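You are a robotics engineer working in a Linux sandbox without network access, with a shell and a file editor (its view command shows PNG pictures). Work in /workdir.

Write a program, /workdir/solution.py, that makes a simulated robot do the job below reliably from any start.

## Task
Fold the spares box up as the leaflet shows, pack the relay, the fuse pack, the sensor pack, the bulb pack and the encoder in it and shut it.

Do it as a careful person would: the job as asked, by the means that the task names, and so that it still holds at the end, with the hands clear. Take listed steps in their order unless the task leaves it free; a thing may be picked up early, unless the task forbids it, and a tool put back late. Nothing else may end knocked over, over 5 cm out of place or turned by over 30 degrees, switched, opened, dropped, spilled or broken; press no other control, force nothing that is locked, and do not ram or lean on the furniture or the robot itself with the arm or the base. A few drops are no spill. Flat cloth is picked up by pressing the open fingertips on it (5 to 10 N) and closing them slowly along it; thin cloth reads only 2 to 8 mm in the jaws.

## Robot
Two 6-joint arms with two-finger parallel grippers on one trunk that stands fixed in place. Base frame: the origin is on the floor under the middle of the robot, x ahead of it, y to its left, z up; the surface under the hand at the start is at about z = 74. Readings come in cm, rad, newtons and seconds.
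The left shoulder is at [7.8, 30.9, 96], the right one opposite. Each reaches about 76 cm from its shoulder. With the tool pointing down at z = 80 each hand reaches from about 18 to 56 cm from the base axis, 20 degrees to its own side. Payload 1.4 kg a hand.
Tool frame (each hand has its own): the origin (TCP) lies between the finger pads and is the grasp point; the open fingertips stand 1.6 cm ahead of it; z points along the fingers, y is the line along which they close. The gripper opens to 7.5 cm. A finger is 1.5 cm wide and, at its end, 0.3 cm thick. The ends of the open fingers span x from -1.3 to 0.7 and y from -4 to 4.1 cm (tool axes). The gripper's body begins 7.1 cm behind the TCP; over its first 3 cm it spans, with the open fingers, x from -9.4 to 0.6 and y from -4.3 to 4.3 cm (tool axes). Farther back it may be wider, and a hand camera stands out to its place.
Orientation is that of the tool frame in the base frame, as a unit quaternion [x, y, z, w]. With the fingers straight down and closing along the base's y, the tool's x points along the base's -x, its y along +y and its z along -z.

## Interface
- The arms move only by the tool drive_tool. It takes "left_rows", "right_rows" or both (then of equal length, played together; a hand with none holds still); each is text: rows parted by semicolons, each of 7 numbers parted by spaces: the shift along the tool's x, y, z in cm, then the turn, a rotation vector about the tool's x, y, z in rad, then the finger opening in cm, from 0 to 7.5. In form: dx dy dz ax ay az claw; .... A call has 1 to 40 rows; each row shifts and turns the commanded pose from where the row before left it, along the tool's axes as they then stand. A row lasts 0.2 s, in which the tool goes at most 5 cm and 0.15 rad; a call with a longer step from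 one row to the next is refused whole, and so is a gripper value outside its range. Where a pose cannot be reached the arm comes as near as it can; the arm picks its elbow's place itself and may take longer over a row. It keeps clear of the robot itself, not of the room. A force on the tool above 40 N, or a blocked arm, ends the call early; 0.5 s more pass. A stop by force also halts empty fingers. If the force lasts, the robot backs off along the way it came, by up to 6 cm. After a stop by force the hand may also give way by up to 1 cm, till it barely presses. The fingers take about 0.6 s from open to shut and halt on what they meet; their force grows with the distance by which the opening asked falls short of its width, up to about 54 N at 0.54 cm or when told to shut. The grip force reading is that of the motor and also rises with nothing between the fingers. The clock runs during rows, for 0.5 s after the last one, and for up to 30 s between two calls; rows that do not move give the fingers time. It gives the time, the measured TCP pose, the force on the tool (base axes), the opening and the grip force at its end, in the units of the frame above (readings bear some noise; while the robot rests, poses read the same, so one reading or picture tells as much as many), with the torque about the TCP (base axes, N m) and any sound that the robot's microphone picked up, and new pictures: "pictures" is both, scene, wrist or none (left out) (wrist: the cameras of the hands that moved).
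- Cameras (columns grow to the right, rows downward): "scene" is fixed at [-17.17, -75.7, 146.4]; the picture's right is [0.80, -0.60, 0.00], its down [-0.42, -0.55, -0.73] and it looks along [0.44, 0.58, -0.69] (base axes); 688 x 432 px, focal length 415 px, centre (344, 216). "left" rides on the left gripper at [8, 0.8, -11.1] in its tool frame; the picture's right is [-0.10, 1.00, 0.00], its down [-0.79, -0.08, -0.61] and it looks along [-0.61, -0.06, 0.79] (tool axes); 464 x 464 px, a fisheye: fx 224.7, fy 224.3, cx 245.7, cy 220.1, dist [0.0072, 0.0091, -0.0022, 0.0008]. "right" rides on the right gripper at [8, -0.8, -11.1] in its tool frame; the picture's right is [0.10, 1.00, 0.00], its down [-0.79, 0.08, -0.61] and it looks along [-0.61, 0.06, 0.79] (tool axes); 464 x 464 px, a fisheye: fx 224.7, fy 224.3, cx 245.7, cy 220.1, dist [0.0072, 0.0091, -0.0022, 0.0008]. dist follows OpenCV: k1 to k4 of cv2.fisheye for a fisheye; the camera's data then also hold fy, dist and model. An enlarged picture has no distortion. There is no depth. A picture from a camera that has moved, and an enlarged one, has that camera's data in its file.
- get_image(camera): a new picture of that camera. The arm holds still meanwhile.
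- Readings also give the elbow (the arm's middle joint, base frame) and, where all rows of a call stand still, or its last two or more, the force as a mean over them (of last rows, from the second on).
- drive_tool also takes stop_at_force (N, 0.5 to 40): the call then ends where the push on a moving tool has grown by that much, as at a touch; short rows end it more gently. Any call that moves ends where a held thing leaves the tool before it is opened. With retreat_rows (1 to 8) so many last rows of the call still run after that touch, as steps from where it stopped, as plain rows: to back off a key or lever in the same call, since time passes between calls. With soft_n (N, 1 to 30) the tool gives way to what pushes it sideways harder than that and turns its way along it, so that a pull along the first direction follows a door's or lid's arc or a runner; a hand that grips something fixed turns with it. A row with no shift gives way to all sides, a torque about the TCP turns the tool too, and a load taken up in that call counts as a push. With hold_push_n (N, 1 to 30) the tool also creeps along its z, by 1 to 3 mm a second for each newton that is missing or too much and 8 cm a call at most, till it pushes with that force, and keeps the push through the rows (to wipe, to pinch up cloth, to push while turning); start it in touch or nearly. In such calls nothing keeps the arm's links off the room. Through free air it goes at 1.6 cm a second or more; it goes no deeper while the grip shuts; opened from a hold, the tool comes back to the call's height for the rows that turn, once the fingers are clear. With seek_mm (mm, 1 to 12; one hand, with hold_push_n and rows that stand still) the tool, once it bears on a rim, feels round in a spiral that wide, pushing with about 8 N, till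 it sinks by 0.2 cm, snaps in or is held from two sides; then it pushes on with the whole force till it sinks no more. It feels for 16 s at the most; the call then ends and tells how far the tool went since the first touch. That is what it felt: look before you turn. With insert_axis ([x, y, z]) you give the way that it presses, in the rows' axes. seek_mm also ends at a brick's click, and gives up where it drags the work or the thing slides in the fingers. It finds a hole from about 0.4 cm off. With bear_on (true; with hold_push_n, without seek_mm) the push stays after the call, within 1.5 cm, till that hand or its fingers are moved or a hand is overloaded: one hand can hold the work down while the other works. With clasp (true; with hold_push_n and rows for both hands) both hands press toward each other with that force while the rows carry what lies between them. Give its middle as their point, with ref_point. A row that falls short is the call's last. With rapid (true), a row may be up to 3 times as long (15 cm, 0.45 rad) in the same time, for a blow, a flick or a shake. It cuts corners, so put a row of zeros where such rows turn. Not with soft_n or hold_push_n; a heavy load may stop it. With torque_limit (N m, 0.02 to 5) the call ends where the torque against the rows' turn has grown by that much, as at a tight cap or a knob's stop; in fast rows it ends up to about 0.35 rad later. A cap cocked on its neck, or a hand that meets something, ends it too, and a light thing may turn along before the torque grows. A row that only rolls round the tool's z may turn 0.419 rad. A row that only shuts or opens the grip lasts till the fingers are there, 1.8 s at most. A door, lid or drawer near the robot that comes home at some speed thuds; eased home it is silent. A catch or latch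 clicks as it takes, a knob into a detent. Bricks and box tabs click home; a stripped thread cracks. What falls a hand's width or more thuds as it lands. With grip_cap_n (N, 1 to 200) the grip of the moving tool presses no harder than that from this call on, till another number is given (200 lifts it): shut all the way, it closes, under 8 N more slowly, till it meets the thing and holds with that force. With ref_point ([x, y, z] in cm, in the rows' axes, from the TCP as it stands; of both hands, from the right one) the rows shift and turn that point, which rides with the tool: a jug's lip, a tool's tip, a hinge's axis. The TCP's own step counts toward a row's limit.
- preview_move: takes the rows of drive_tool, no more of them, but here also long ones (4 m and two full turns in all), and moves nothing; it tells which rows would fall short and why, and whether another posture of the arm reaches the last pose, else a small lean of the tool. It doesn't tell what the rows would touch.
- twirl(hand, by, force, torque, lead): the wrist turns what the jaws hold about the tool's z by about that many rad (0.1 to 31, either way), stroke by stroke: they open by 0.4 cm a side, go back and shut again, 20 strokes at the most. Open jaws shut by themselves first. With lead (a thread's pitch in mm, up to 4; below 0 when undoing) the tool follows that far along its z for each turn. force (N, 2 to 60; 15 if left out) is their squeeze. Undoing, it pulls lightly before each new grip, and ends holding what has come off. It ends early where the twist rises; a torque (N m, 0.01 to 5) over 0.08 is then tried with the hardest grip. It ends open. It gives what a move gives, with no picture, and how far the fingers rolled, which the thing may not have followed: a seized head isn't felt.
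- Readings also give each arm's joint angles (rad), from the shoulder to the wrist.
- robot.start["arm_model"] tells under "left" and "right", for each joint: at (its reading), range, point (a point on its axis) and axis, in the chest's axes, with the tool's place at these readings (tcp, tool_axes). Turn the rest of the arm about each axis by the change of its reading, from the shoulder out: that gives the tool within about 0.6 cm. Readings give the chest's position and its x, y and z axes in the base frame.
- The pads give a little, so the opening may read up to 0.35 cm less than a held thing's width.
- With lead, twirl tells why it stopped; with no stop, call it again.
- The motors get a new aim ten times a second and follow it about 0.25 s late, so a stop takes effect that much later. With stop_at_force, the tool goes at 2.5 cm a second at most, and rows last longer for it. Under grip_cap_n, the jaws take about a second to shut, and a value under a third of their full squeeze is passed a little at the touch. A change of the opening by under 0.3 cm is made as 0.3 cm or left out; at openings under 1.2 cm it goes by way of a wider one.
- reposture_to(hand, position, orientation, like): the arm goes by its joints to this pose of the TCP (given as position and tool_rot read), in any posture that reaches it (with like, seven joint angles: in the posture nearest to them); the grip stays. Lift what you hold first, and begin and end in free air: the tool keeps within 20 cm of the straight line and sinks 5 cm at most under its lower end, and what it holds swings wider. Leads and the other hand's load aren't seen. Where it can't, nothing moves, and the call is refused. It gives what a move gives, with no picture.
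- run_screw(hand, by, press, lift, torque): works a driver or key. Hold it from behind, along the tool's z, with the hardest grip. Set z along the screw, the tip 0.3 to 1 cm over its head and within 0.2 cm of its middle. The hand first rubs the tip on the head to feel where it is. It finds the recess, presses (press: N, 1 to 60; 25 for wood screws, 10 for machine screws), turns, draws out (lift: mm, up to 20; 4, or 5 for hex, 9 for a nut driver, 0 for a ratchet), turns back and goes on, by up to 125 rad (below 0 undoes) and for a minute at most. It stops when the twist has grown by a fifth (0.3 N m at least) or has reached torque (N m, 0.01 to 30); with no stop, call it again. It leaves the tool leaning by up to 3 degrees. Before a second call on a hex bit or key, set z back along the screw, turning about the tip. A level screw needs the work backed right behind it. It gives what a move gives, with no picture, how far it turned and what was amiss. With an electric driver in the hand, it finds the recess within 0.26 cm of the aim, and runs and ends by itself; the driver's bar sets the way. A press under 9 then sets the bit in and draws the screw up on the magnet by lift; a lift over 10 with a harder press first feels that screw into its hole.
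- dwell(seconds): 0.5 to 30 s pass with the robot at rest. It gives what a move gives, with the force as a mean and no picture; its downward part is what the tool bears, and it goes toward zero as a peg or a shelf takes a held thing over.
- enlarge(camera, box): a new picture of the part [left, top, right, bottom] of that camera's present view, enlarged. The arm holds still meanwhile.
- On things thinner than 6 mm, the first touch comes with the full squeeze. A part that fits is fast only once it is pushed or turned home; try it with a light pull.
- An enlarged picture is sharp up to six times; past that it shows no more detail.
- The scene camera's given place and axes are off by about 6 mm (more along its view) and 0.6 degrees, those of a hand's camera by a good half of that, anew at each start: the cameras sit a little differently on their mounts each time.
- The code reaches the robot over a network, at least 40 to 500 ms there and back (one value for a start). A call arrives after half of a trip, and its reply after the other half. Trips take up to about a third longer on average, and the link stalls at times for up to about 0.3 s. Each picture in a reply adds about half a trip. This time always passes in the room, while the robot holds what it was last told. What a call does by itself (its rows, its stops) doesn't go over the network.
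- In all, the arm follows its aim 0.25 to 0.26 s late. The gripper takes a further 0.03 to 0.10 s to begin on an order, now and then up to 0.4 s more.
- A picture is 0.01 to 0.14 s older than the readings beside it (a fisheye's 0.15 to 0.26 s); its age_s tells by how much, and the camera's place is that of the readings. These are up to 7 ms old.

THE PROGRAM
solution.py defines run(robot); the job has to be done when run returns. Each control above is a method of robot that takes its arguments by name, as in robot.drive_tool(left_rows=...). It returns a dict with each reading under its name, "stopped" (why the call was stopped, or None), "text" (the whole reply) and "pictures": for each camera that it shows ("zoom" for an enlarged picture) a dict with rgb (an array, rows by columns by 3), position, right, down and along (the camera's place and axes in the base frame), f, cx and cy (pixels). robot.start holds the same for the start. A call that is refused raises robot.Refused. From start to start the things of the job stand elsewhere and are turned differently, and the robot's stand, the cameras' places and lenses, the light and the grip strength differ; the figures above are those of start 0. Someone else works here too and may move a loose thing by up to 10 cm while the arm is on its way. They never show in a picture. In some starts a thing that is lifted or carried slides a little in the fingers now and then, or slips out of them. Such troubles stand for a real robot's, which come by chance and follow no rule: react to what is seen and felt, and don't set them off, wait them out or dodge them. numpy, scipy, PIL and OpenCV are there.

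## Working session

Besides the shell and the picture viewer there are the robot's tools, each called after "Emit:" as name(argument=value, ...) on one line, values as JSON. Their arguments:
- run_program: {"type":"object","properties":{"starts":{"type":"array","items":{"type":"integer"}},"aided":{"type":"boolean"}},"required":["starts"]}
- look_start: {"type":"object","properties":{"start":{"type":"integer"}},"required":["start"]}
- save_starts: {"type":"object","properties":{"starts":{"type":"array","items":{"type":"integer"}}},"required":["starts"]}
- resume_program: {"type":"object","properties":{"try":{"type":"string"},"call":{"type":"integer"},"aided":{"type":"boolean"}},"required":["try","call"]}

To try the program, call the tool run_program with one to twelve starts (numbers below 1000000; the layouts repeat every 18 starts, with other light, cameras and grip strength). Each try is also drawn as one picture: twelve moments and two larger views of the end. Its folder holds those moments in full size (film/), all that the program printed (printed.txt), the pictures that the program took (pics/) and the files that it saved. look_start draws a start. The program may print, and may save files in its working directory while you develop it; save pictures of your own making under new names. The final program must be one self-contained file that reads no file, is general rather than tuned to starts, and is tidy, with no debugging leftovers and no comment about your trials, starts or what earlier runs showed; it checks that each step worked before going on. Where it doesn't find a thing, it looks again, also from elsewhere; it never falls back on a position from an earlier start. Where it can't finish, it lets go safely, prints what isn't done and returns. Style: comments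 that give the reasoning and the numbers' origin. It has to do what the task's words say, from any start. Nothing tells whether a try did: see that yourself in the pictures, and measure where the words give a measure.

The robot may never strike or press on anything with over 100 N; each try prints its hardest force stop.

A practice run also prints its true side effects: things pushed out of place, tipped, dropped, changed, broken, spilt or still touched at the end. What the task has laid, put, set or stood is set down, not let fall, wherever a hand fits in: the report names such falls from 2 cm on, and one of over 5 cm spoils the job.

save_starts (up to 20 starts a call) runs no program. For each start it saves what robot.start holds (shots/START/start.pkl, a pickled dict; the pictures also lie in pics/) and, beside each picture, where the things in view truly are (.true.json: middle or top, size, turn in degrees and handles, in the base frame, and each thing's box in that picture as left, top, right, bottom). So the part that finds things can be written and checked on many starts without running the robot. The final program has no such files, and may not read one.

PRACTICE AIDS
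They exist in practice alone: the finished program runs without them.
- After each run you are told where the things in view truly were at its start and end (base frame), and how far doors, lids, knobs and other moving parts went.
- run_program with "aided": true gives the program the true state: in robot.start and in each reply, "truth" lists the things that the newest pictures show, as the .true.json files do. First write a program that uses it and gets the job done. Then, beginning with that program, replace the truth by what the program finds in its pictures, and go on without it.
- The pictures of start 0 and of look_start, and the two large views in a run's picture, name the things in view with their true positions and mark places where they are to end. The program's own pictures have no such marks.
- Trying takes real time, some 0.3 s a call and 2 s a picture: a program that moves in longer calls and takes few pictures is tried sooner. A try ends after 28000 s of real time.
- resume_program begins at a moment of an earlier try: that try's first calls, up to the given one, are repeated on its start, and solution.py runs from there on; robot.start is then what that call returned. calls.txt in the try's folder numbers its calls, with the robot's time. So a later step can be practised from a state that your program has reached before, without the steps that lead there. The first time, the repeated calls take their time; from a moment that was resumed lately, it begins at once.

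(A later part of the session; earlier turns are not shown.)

```bash
cd /workdir; sed -n 420,761p src/j_job.py
```

```text
        tilts = [-50] if self.box["front"] < 20 else [-50, -42, -34]       # only a flat hand gets under a low edge
        choices = (lambda: combinations(Roll, self.box, station=[-2, 0, 2], tilt=tilts, **Astride.CHOICES),
                   lambda: self.planner.grips(force=18.0, sway=11))
        self.plan(*choices)
        # The inner wall would come down on an ear that stands farther in than the wall's top is wide.
        for name in [n for n in SIDES if self.box[n] < 82] + [n for n in EARS[2:] if self.box[n] > 94]:
            self.straighten(name)
        way, holder = self.both(*choices)
        hands.clicks, steep = 0, max(way.bent - 6, 0)
        hands.follow(holder.hand, self.box.base @ holder.poses[3], push=(-holder.force * Z, TIP), step=1.2)
        self.tell(holder, "swayed")  # dbg
        self.get_under(way)
        self.push_up(way, 0, steep)
        hands.follow(holder.hand, self.box.base @ holder.poses[2], push=(-holder.force * Z, TIP), step=1.2)
        self.tell(holder, "righted")  # dbg
        self.push_up(way, steep, way.bent)
        if apply(inv(self.box.base) @ hands.pose(way.hand), way.points[way.bent])[1] < apply(way.path, way.points)[way.bent, 1] - 1.6:
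            raise Failed("the front wall does not come up")
        if self.shove(way, way.bent, len(way.path) - 7, 7, 12) < 145:
            raise Failed("the inner wall does not go down")
        self.rock(way)
        self.let_go(holder)

    def swing(self, way, holder):
        """Swings a wall up by a grip on a panel beyond it, lets its crease set, and lets go where it comes to rest."""
        hands, h = self.hands, way.hand
        self.grasp(way)
        self.tell(way, "gripped")  # dbg
        self.shove(way, 0, len(way.path) - 1, 12, 8)
        hands.wait(SETTING)
        self.tell(way, "swung")  # dbg
        hands.follow(h, self.box.base @ way.rest, step=1.5)
        self.let_go(holder)
        here = hands.pose(h)
        hands.follow(h, [here, here, here @ pose(p=-7 * Z)], [3, 5, 5], step=2)

    def hoist(self):
        way, holder = self.both(lambda: combinations(Hoist, self.box, station=[-2, 0, 2], **Astride.CHOICES),
                                lambda: self.planner.grips(force=18.0, sway=11))
        self.hands.follow(holder.hand, self.box.base @ holder.poses[3], push=(-holder.force * Z, TIP), step=1.2)
        self.swing(way, holder)

    def seat(self):
        """Presses on the rolled wall's top till its tabs click home."""
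        hands = self.hands
        way, _ = self.both(lambda: combinations(Seat, hand=HANDS, station=[-4, 0, 4], sign=[1, -1], lean=[-20, 0, 20]), list)
        hands.settle(way.hand, self.box.base @ raised(way.poses[1], 1), within=.2)
        for force in (8, 16, 24):
            if hands.clicks < 2:
                hands.follow(way.hand, [self.box.base @ raised(way.poses[1], -.3)] * 2, push=(-force * Z, TIP), step=1.2)
        self.let_go(way)

    def close_front(self):
        hands, presses = self.hands, []
        rolled = dict.fromkeys(FRONT[:3] + SIDES + EARS[2:], 90)
        review = lambda: self.inspect({"front": (0, 72), "top,inner": (0, 66)}, rolled, (0, -8, 26))

        def once():
            if self.box["front,top,inner"] < 19:           # a slight bend lets a finger under the strip's edge
                self.fold({"top": (23, 0)}, (-1, 0, 1), (49, 42))
            if self.box["front"] < 25 and self.box["top,inner"] > Hoist.STEEP:
                self.hoist()
                self.inspect({"front": (0, 72), "top,inner": (0, 66)}, eye=(0, -8, 26))
                if self.box["front"] < 25:
                    raise Failed("the front wall does not stay up")
            if self.box["front"] < 80:
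                self.roll()
            elif len(presses) % 2 == 0:
                way, _ = self.both(lambda: combinations(Hold, name=["front"], station=[-2, 0, 2], force=[18.0], **Astride.CHOICES), list)
                presses.append(way)
                self.grasp(way)
                self.rock(way)
            else:
                presses.append(self.seat())
                self.planner.spurned.append(self.tried)
            review()
            if self.box["front"] < 80:
                raise Failed("the front wall springs open")

        self.until(lambda: self.box["front"] >= 80 and (hands.clicks >= 2 or len(presses) > 5), once, review, 8)

    # ------------------------------------------------------------------------------------------------ the items
    def carry(self, item, way, turned, goal, boxed=False):
        """Takes the item up and sets it down at `goal`, which moves along with the box if `boxed`."""
        hands, h, self.tried = self.hands, way.hand, way.key
        print("carry", item.name, way.key, item.T[:2, 3], "->", goal[:2, 3])  # dbg
        before = item.T
        hands.park(OTHER[h])
        self.hover(way, before @ turned)
        if not self.sight([hands.picture(h)], item, 13, 1.1):
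            self.seek(item)
            hands.park(OTHER[h])
        source = item.T @ turned
        print("   seen off by", (inv(before) @ item.T)[:2, 3], "%.0f" % heading(inv(before) @ item.T), hands.robot.item(item))  # dbg
        if np.isinf(self.planner.costs([way], source[None], -3)) or self.planner.gap(way, source, hands.litter(item), self.box) < -.5:
            raise Failed("the %s has been moved" % item.name)
        if norm(hands.pose(h)[:3, 3] - (source @ way.poses[0])[:3, 3]) > 2.5:
            self.hover(way, source)
        hands.settle(h, source @ way.poses[1])
        hands.follow(h, source @ way.poses[2], push=(-Z, TIP), step=1.5)
        if apply(hands.pose(h), TIP)[2] > apply(source @ way.poses[2], TIP)[2] + 1:
            raise Failed("a finger has landed on the %s" % item.name)
        hands.play(h, hands.aim[h], 0, still=1, grip_cap_n=20)
        width = hands.opening(h)
        print("   width %.2f" % width, "tip", apply(inv(source) @ hands.pose(h), TIP))  # dbg
        hands.loose.remove(item)
        hands.carrier = h
        try:
            held = lambda: hands.opening(h) > 1.2
            if held():
                hands.follow(h, source @ way.poses[[1, 0]], step=2.5)
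            if held():
                self.hover(way, goal, 0)
            if held() and boxed:
                slot = inv(self.box.base) @ goal
                self.look(h)
                goal = self.box.base @ slot
            if held():
                hands.settle(h, goal @ way.poses[1], within=.3)
                hands.follow(h, raised(goal @ way.poses[2], -.1), push=(-2 * Z, TIP), step=1.5)
            if not held():
                raise Failed("the %s is not in the fingers" % item.name)
            if apply(hands.pose(h), TIP)[2] > apply(goal @ way.poses[2], TIP)[2] + 1.5:
                raise Failed("the %s has met something on its way down" % item.name)
            hands.play(h, hands.aim[h], hands.opening(h) + 1.1, still=2)
            hands.carrier = None
        finally:
            under = hands.pose(h) @ inv(way.poses[2])
            item.T = pose(turn(Z, heading(under)), [*under[:2, 3], TABLE])
            hands.loose.append(item)
        hands.follow(h, goal @ way.poses[[1, 0]], step=2.5)
        hands.play(h, hands.aim[h], OPEN, grip_cap_n=200)
        # In the box, a wall or another item may hide it; there it can only lie where the fingers have let it go.
        if not self.sight([hands.picture(h)], item, 4, 1.1) and not boxed:
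            self.seek(item)
        print("   put off by", (inv(goal) @ item.T)[:2, 3], hands.robot.item(item))  # dbg

    def rake(self, item):
        hands = self.hands
        cloud = np.vstack([self.box.cloud(), hands.litter(item)])
        # It goes 9 cm, best toward x = 42, the middle of the hands' reach, and to where there is room round it.
        shifts = 9 * turn(Z, np.arange(0, 360, 20.0))[:, 0]
        path = apply(item.T, shifts * np.array([.5, 1])[:, None, None])
        room = np.minimum(hands.room.gap(path), cKDTree(cloud).query(path)[0]) - item.size[0] / 2
        worth = np.minimum(room[1], 5) - abs(path[1, :, 0] - 42)
        ways = [way for k in np.argsort(-worth) if room[:, k].min() > 1
                for way in self.planner.ranked(combinations(Rake, hands.arm, item, shifts[k], **Rake.CHOICES), item.T, 2)[:40]]
        # The balls that wrap the hand are a little generous, so a tight way is better than none.
        way = next((way for least in (.6, 0, -.6) for way in ways if self.planner.gap(way, item.T, hands.litter(item), self.box) > least), None)
        if way is None:
            raise Failed("the %s is out of reach" % item.name)
        h, self.tried, before = way.hand, way.key, item.T
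        print("rake", item.name, way.key, item.T[:2, 3])  # dbg
        hands.park(OTHER[h])
        self.hover(way, item.T)
        self.sight([hands.picture(h)], item, 13, 1.1)
        if norm(item.T[:3, 3] - before[:3, 3]) > 3:
            raise Failed("the %s has been moved" % item.name)
        before = item.T
        print("   ", hands.robot.item(item))  # dbg
        hands.settle(h, before @ raised(way.poses[1], 1.2))
        self.bear(h, before @ way.poses[1], way.point, way.force)
        hands.follow(h, before @ blend(way.poses[1], way.poses[2], [.25, .5, .75, 1]), push=(-way.force * Z, way.point), step=1)
        hands.follow(h, before @ way.poses[2:], step=2)
        item.T = before @ pose(p=way.shift)
        self.sight([hands.picture(h)], item, 13, 1.1) or self.seek(item)
        print("   ", hands.robot.item(item))  # dbg
        if norm(item.T[:3, 3] - before[:3, 3]) < 2:
            raise Failed("the %s does not come along" % item.name)

    def clear(self, uses, ground):
        """Carries items off that lie on this ground, or in the way of the hands in these uses (way, place of the box)."""
        balls = [self.hands.arm[way.hand].balls(self.hands.arm[way.hand].solve(base @ way.poses), way.openings) for way, base in uses]
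        centres = np.vstack([ground] + [c.reshape(-1, 3) for c, _ in balls])
        radii = np.concatenate([np.ones(len(ground))] + [np.tile(r, len(c)) for c, r in balls])
        zone = centres[centres[:, 2] - radii < TABLE + 4]
        movable, moving = [item for item in self.hands.loose if not item.stuck], []
        todo = lambda: [item for item in movable if (cdist(item.cloud(), centres) - radii).min() < 1]

        def once():
            for item in todo():
                found = self.planner.transfer(item, *self.planner.spots(item, zone))
                if found:
                    moving.append(item)
                    return self.carry(item, *found)
            moving.append(todo()[0])
            moving[-1].stuck = True
            self.rake(moving[-1])
            moving[-1].stuck = False

        self.until(lambda: not todo() or len(moving) > 8, once, lambda: self.seek(moving[-1]) if moving else None, 3)

    def slots(self, item):
        """The free ones of six places in the box, as poses in its frame. Items lie lengthwise from its front to its
        back, clear of where the lid's flap (y below -6.2) and its wings come down."""
        poses = pose(turn(Z, [[90], [-90]]), [(x, y, CARD / 2) for x in (-5, 0, 5) for y in (item.size[0] / 2 - 5.7, 6.9 - item.size[0] / 2)]).reshape(-1, 4, 4)
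        taken = np.vstack([other.cloud() for other in self.packed.values()] + [apply(inv(self.box.base), self.hands.litter(item))])
        return poses[[cdist(apply(T, item.points)[:, :2], taken[:, :2]).min(initial=9) > .8 for T in poses]]

    def inside(self, item):
        return (abs(apply(inv(self.box.base), item.cloud())[:, :2] - (0, .7)) < (9.3, 7.7)).all()

    def stow(self, item):
        item.T = inv(self.box.base) @ item.T
        self.hands.loose.remove(item)
        self.packed[item.name] = item

    def pack(self):
        hands, planner, moving, lost = self.hands, self.planner, [], []

        def review():
            self.inspect()
            try:
                self.seek(moving[-1])
            except Failed:                 # it may have fallen behind another item, so those go first
                lost.append(moving[-1])

        def once():
            moving.append(hands.loose[0])
            if len(moving) > 25:
                raise Failed("the %s does not get into the box" % moving[-1].name)
            for item in sorted(hands.loose, key=lambda item: (lost.count(item), -item.size[0])):
                found = planner.transfer(item, self.box.base @ self.slots(item), boxed=True)
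                if found:
                    moving[-1] = item
                    self.carry(item, *found, boxed=True)
                    if not self.inside(item):
                        raise Failed("the %s does not lie in the box" % item.name)
                    return self.stow(item)
                if self.inside(item):          # it has slipped into the box, to where no grip fits
                    return self.stow(item)
            # No grip suits both an item and the box: the item goes by way of a place where one does, or is raked to one.
            item = moving[-1]
            found = planner.by_way(item, self.box.base @ self.slots(item))
            self.carry(item, *found) if found else self.rake(item)

        self.until(lambda: not hands.loose, once, review, 10)

    # ------------------------------------------------------------------------------------------------ the lid
    def edge(self):
        """Where the middle of the lid's front edge is, in the box's frame."""
        return apply(inv(self.box.base), self.box.point("lid", PIVOT[NAMES.index("flap")]))

    def raise_lid(self):
        """Leaves the lid's edge high enough for a finger to get under it, with the hand clear of the table."""
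        hands, review = self.hands, lambda: self.inspect({"back": (0, 45)}, eye=(14, 10, 26))

        def once():
            self.swing(*self.both(lambda: combinations(Raise, self.box, name=["flap", "right wing", "left wing"], station=[-2, 0, 2], **Astride.CHOICES),
                                  lambda: self.planner.grips(force=16.0, height=2.9, stations=(-4, -2))))
            hands.box = self.box.bent({"back": 22})
            review()
            if self.edge()[2] < 4.8:
                raise Failed("the lid does not stay up")

        self.until(lambda: self.edge()[2] >= 4.8, once, review)

    def shutting(self):
        """The ways to shut the lid, and to hold the box for that by the top of its front wall."""
        ways = lambda: combinations(Shut, self.box, station=[-2.5, 0, 2.5], tilt=[-42, -34, -26], **Astride.CHOICES)
        return ways, lambda: self.pins([(x, -7.82, 4.85) for x in (-2.5, 0, 2.5)], 10) if ways()[0].shared else []

    def tuck(self, way):
        """Once it bears on the front wall, the flap won't slide. So the inner finger pushes it in while it hangs free,
        and the outer one then lowers the lid; if that sinks past its landing, the flap is behind the wall."""
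        hands, h, base = self.hands, way.hand, self.box.base
        for opening in (4, 3.6, 3.2):
            openings = np.linspace(OPEN, opening, 3)
            hands.follow(h, base @ [way.tuck(way.NEAR, claw) for claw in openings], openings, step=1, still=2, grip_cap_n=12)
            self.tell(way, "pushed %.1f" % opening)  # dbg
            hands.follow(h, base @ way.tuck(way.LANDS + 6, opening), opening, (-3 * Z, way.finger(opening, 1)), step=1, still=2)
            self.tell(way, "lowered")  # dbg
            if apply(inv(base) @ hands.pose(h), way.finger(hands.opening(h), 1))[2] < way.tips[np.searchsorted(way.angles, way.LANDS), 2] - .05:
                opening = max(hands.opening(h) + 1.2, 5.2)
                return hands.follow(h, base @ way.tuck(way.LANDS + 3, opening), opening, (-3 * Z, way.finger(opening, 1)), step=1)
            hands.follow(h, base @ [way.tuck(way.LANDS - 3, 5.5), way.tuck(way.NEAR - 3, OPEN)], [5.5, OPEN], step=1, still=2)
        raise Failed("the lid's flap does not go in")

    def press_home(self, way):
        """Presses the lid down, and forward, since the push on its flap has leant the back wall out."""
        hands, h, base = self.hands, way.hand, self.box.base
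        for lid, down, forward in ((84, 2, 0), (90, 2, 0), (90, 7, 2), (90, 12, 3)):
            hands.follow(h, base @ way.path[np.searchsorted(way.angles, lid)], OPEN, (-down * Z - forward * base[:3, 1], way.finger(OPEN, 1)), step=1, still=1)
            self.tell(way, "pressed %d" % down)  # dbg
        hands.wait(SETTING)
        hands.follow(h, base @ [raised(way.path[-1], up) for up in (0, 2, 8)], step=1.5, grip_cap_n=200)

    def shut(self):
        hands, shut = self.hands, lambda: self.edge()[1] < -6 and self.edge()[2] < 5.9
        review, strays = lambda: self.inspect({"back": (10, 92), "lid": (0, 92)}, {"back": 90, "lid": 90}, (15, -6, 24)), []
        tucked = lambda: self.box["back,lid"] > 90 + Shut.LANDS + 3

        def once():
            while strays:
                self.straighten(strays.pop())
            way, holder = self.both(*self.shutting())
            h, (alone, near), ajar = way.hand, np.searchsorted(way.angles, [way.ALONE, way.NEAR]), tucked()
            if holder:
                self.get_under(way)
                self.push_up(way, 0, way.bent)
                strays[:] = SIDES + ["right wing", "left wing"]            # what can stop the lid on its way down
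                if self.shove(way, way.bent, alone, 12, 4, tries=0) < way.ALONE - 5:
                    raise Failed("the lid's wings do not go in")
                hands.box = self.box.bent({"back": 90, "lid": way.ALONE, EARS[0]: 90, EARS[1]: 90})
                self.let_go(holder)
                hands.follow(holder.hand, self.box.base @ holder.poses[0] @ pose(p=-6 * Z), step=3)
                hands.travel(holder.hand, PARKED[holder.hand], alone=True)
                self.look(h, {"lid": (35, 65)}, 2)
            else:
                hands.settle(h, self.box.base @ way.path[0])
            self.shove(way, alone if holder else 0, near, 6, 3, tries=1)
            if not ajar:
                hands.box = self.box.bent({"back": 90, "lid": way.NEAR})
            for _ in range(2):
                self.look(h, {"lid": (40, 90)}, 1)
                if self.box["back,lid"] < 90 + way.NEAR - 12:
                    raise Failed("the lid does not go down")
                hands.settle(h, self.box.base @ way.tuck(way.NEAR, OPEN), within=.2)
            self.tell(way, "tilted")  # dbg
            strays.clear()
            if not (ajar and tucked()):
                self.tuck(way)
            self.press_home(way)
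            hands.box = self.box.bent({"back": 90, "lid": 90})
            review()
            if not shut():
                raise Failed("the lid does not stay shut")

        self.until(shut, once, review)

    def steps(self):
        """The leaflet's steps in their order, with the packing before the last."""
        return [("finding the blank and the items", self.take_stock),
                ("folding the sides up", lambda: self.fold(dict.fromkeys(SIDES, (80, 149)))),
                ("turning the ears in", self.fold_ears),
                ("raising the front wall and locking it over the ears", self.close_front),
                # Under 85 degrees a wing catches on its side's top. The flap is left lower, to rub on the front wall and hold the lid.
                ("folding the lid's wings and flap up", lambda: self.fold({"right wing": (87, 155), "left wing": (87, 155), "flap": (72, 137)})),
                ("raising the lid", self.raise_lid),
                # With the box already where the lid can be shut, it need not be drawn about full.
                ("packing the items", lambda: (self.plan(*self.shutting()), self.pack())),
                ("shutting the lid", self.shut)]
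```

```bash
cd /workdir; cat /tmp/tops.py; cat dev3/hooks.py; cat dev3/force.py; ls runs | sed 's/_start.*//' | sort | uniq -c | tail -15
```

```text
import re,glob
for f in sorted(glob.glob('/workdir/runs/05[0345]_start*/log.txt')):
    L=open(f).read().split('\n')
    for i,l in enumerate(L):
        if l.startswith("('Fold', 'top'"):
            j=next((j for j in range(i,len(L)) if L[j].strip().startswith('edge')),None)
            if j is None: continue
            k=next(k for k in range(j,len(L)) if 'look[' in L[k] and ' ok ' in L[k])
            g=lambda s:' '.join(re.findall(r'(?:top|inner)=[-\d]+/[-\d]+',s))
            sq=lambda s:re.sub(r' +',' ',s.strip())
            print(f.split('/')[-2][:11].replace('start',''),re.sub(r"[' ]|Fold|top|None.*",'',l),' | '.join(sq(x)[:78] if 'STOP' not in x else 'STOP'+re.search(r'row (\d+)',x)[1] for x in L[j:k] if re.match(r' +(edge|bent)',x) or 'STOP' in x).replace('tilt','t'),'->',re.search(r'd (\[.*?\])',L[k])[1],g(L[k]))


# ======================================================================== development hooks
import pickle, glob, os, time, traceback, builtins
np.set_printoptions(precision=2, suppress=True, linewidth=220)
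_LOG=open('log.txt','w',buffering=1)
def print(*a,**k): builtins.print(*a,**k,file=_LOG)
SHORT={'front wall':'front','wall top':'top','inner wall':'inner','back wall':'back','lid flap':'flap','left lid wing':'left wing','right lid wing':'right wing'}
ABBR=lambda n:n.replace('right ','R').replace('left ','L').replace('front ear','fe').replace('back ear','be')
class Spy:
    """counts the calls, keeps the truth"""
    def __init__(s, robot):
        s.ff=None; s._r=robot; s.start=robot.start; s.Refused=robot.Refused; s.n=0; s.truth={}; s.fresh={}; s.t=0; s.lastpic=-1; s.note(robot.start)
    def note(s, r):
        s.t=r.get('time_s',s.t)
        if r.get('pictures'): s.lastpic=s.n
        if r.get('truth'):
            s.fresh={t['name']:t for t in r['truth']}; s.truth.update(s.fresh)
        for l in r.get('text','').split('\n'):
            if l and not re.match(r'(left_|right_|(left|right) joints allow|stops so far|time_s|chest|picture|truth|stopped)',l): print('   [%d] %s'%(s.n,l[:170]))
        if r.get('stopped'): print('   [%d] STOP %s'%(s.n,r['stopped'][:170]),s.ff,r.get('left_force'),r.get('right_force'))
        s.ff=(r.get('left_force'),r.get('right_force'))
    def __getattr__(s, k):
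        f=getattr(s._r,k)
        def g(**kw):
            r=f(**kw); s.n+=1; s.note(r); return r
        return g
    def angles(s, fresh=True):
        return {SHORT.get(n[11:],n[11:]):t['now'] for n,t in (s.fresh if fresh else s.truth).items() if n.startswith('spares box ') and 'now' in t}
    def base(s):
        t=s.truth.get('spares box'); return t and (*t['centre'],t['yaw'],t['tilt'])
    def item(s, item):
        t=s.truth.get(item.name)
        return 'at %s %.0f true %s'%(item.T[:2,3].round(1),heading(item.T),t and (*t['centre'],t['yaw'],t.get('tilt'),'' if item.name in s.fresh else 'old'))
    def say(s, tag=''):
        print('  T[%d %.0fs] %s'%(s.n,s.t,tag), s.base(), ' '.join('%s=%.0f'%(ABBR(n),a) for n,a in s.angles().items() if abs(a)>.7))
def plain(o):
    if isinstance(o,(Hands,Arm,Room,Box,Job,Item,Planner)): return ('#obj',type(o).__name__,plain({k:v for k,v in o.__dict__.items() if not(k=='robot' or k=='hands' and isinstance(o,Planner))}))
    if isinstance(o,View): return None
    if isinstance(o,Counter): return o
    if isinstance(o,dict): return {k:plain(v) for k,v in o.items() if k not in('pictures','truth')}
    if isinstance(o,list): return [plain(v) for v in o]
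    return o
def save(job, tag):
    H=job.hands;spy=H.robot
    pickle.dump((spy.n,spy.t,tag,H.now['left_joint angles'],H.now['right_joint angles'],spy.truth,plain(job)),open('ck_%d_%s.pkl'%(spy.n,tag),'wb'))
    print('CK',spy.n,tag,'%.0fs'%spy.t)
def build(o):
    if isinstance(o,tuple) and len(o)==3 and isinstance(o[0],str) and o[0]=='#obj':
        x=object.__new__(globals()[o[1]]); x.__dict__.update(build(o[2])); return x
    if isinstance(o,Counter): return o
    if isinstance(o,dict): return {k:build(v) for k,v in o.items()}
    if isinstance(o,list): return [build(v) for v in o]
    return o
def revive(c,spy):
    job=build(c[6]);job.hands.robot=spy;job.planner.hands=job.hands;job.tried=(None,)
    return job
def restore(spy):
    st=spy.start; best=None
    for f in sorted(glob.glob('/workdir/runs/*/ck_*_s[0-9].pkl'),reverse=True)[:900]:
        c=pickle.load(open(f,'rb'))
        d=abs(c[1]-st['time_s'])*.01+norm(np.array(c[3])-st['left_joint angles'])+norm(np.array(c[4])-st['right_joint angles'])
        if best is None or d<best[0]: best=(d,f,c)
    d,f,c=best; print('restored',f,'%.3f'%d)
    job=revive(c,spy);job.hands.now.update(st); spy.n=c[0]; spy.truth={**c[5],**spy.truth}
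    return job,int(c[2][1:])
def room_picture(H,name):
    r=H.room;im=np.zeros(GRID.shape,np.uint8);im[r.inland>0]=(160,90,60);im[r.things]=(0,200,0);im[r.to_tall==0]=(255,255,255)
    for P,col in ((H.box.cloud(),(0,200,255)),(H.litter(),(0,0,255))):
        c=np.clip(np.round((P[:,:2]-CORNER)/CELL).astype(int),0,[219,319]);im[c[:,0],c[:,1]]=col
    if name: cv2.imwrite(name,im[::-1,::-1])
    return im[::-1,::-1]
def _tell(s,way,tag):
    H=s.hands;h=way.hand;spy=H.robot;op=H.opening(h)
    M=inv(s.box.base@way.frame)@H.pose(h)
    print('     %s: in'%tag,apply(M,way.finger(op,-1)),'out',apply(M,way.finger(op,1)),'tilt %.1f op %.2f g%.0f'%(atan(M[0,2],-M[2,2]),op,H.now[h+'_gripper_force']),'F',np.round(H.now[h+'_force']).astype(int))
    if way.name=='back' and spy.start.get('truth'):
        H.call('get_image',camera='scene');spy.say()
Job.tell=_tell
_look=Job.look
def look(s,h,ranges={},slack=1.5,rival=None,sure=True):
    before=s.box;spy=s.hands.robot;t0=time.process_time()
    ok=_look(s,h,ranges,slack,rival,sure);H=s.hands;b=s.box;t=spy.angles(False)
    pickle.dump(dict(pic=dict(H.now['pictures'][h]),T=H.arm[h].camera(H.joints(h)),base=before.base,angles=before.angles,ranges=ranges,slack=slack,rival=rival,truth=t,fresh=spy.angles(),tbase=spy.base(),after=(b.base,b.angles),
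        balls=[H.arm[k].balls(H.joints(k),H.opening(k)) for k in HANDS],h=h),open('look_%03d.pkl'%spy.n,'wb'))
    D=inv(before.base)@b.base
    print('  look[%d %.0fs]'%(spy.n,spy.t),h[0],'ok' if ok else 'BAD','d',D[:3,3],'%.1f'%heading(D),'at',b.base[:2,3].round(1),'%.0f'%heading(b.base),'true',spy.base(),' '.join('%s=%.0f/%s'%(ABBR(n),b[n],'%.0f'%t[n]+('' if n in spy.angles() else '?') if n in t else '?') for n in NAMES if abs(b[n])>1 or abs(t.get(n,0))>1),'cpu%.1f'%(time.process_time()-t0))
    return ok
Job.look=look
def begin(robot):
    spy=Spy(robot)
    if robot.start['time_s']>0: return restore(spy)
    return Job(spy),0
def proceed(job,first,last=99):
    for k,(name,step) in list(enumerate(job.steps()))[first:last]:
        print('=====',name);t0=time.process_time()
        step()
        if k==0:
            room_picture(job.hands,'room.png')
            for i in job.hands.loose: print('  ',i.name,job.hands.robot.item(i))
        save(job,'s%d'%(k+1));print('   cpu %.0f'%(time.process_time()-t0))
Item.stuck=False
LAST=99
def run(robot):
    job,k=begin(robot)
    try:
        proceed(job,k,LAST);print('ALL DONE');builtins.print('ALL DONE',job.hands.clicks)
    except Exception as e: print(traceback.format_exc()[-1500:]);builtins.print('FAILED',repr(e))
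    try: job.hands.retire()
    except Exception as e: print(traceback.format_exc()[-1500:])
    print('END %.0fs'%job.hands.robot.t)
_fold=Job.fold
def fold(s,goals,*a):
    k=int(s.hands.robot.start['right_position'][0]*100)%3
    if 'top' in goals and k: goals={'top':(38,100) if k==1 else (50,135)};print('FORCED',goals)
    return _fold(s,goals,*a)
Job.fold=fold
      1 043
      1 044
      8 045
      1 046
     12 047
      4 048
     12 049
     12 050
      1 051
      1 052
     12 053
     12 054
      1 055
      1 056
     12 057
```

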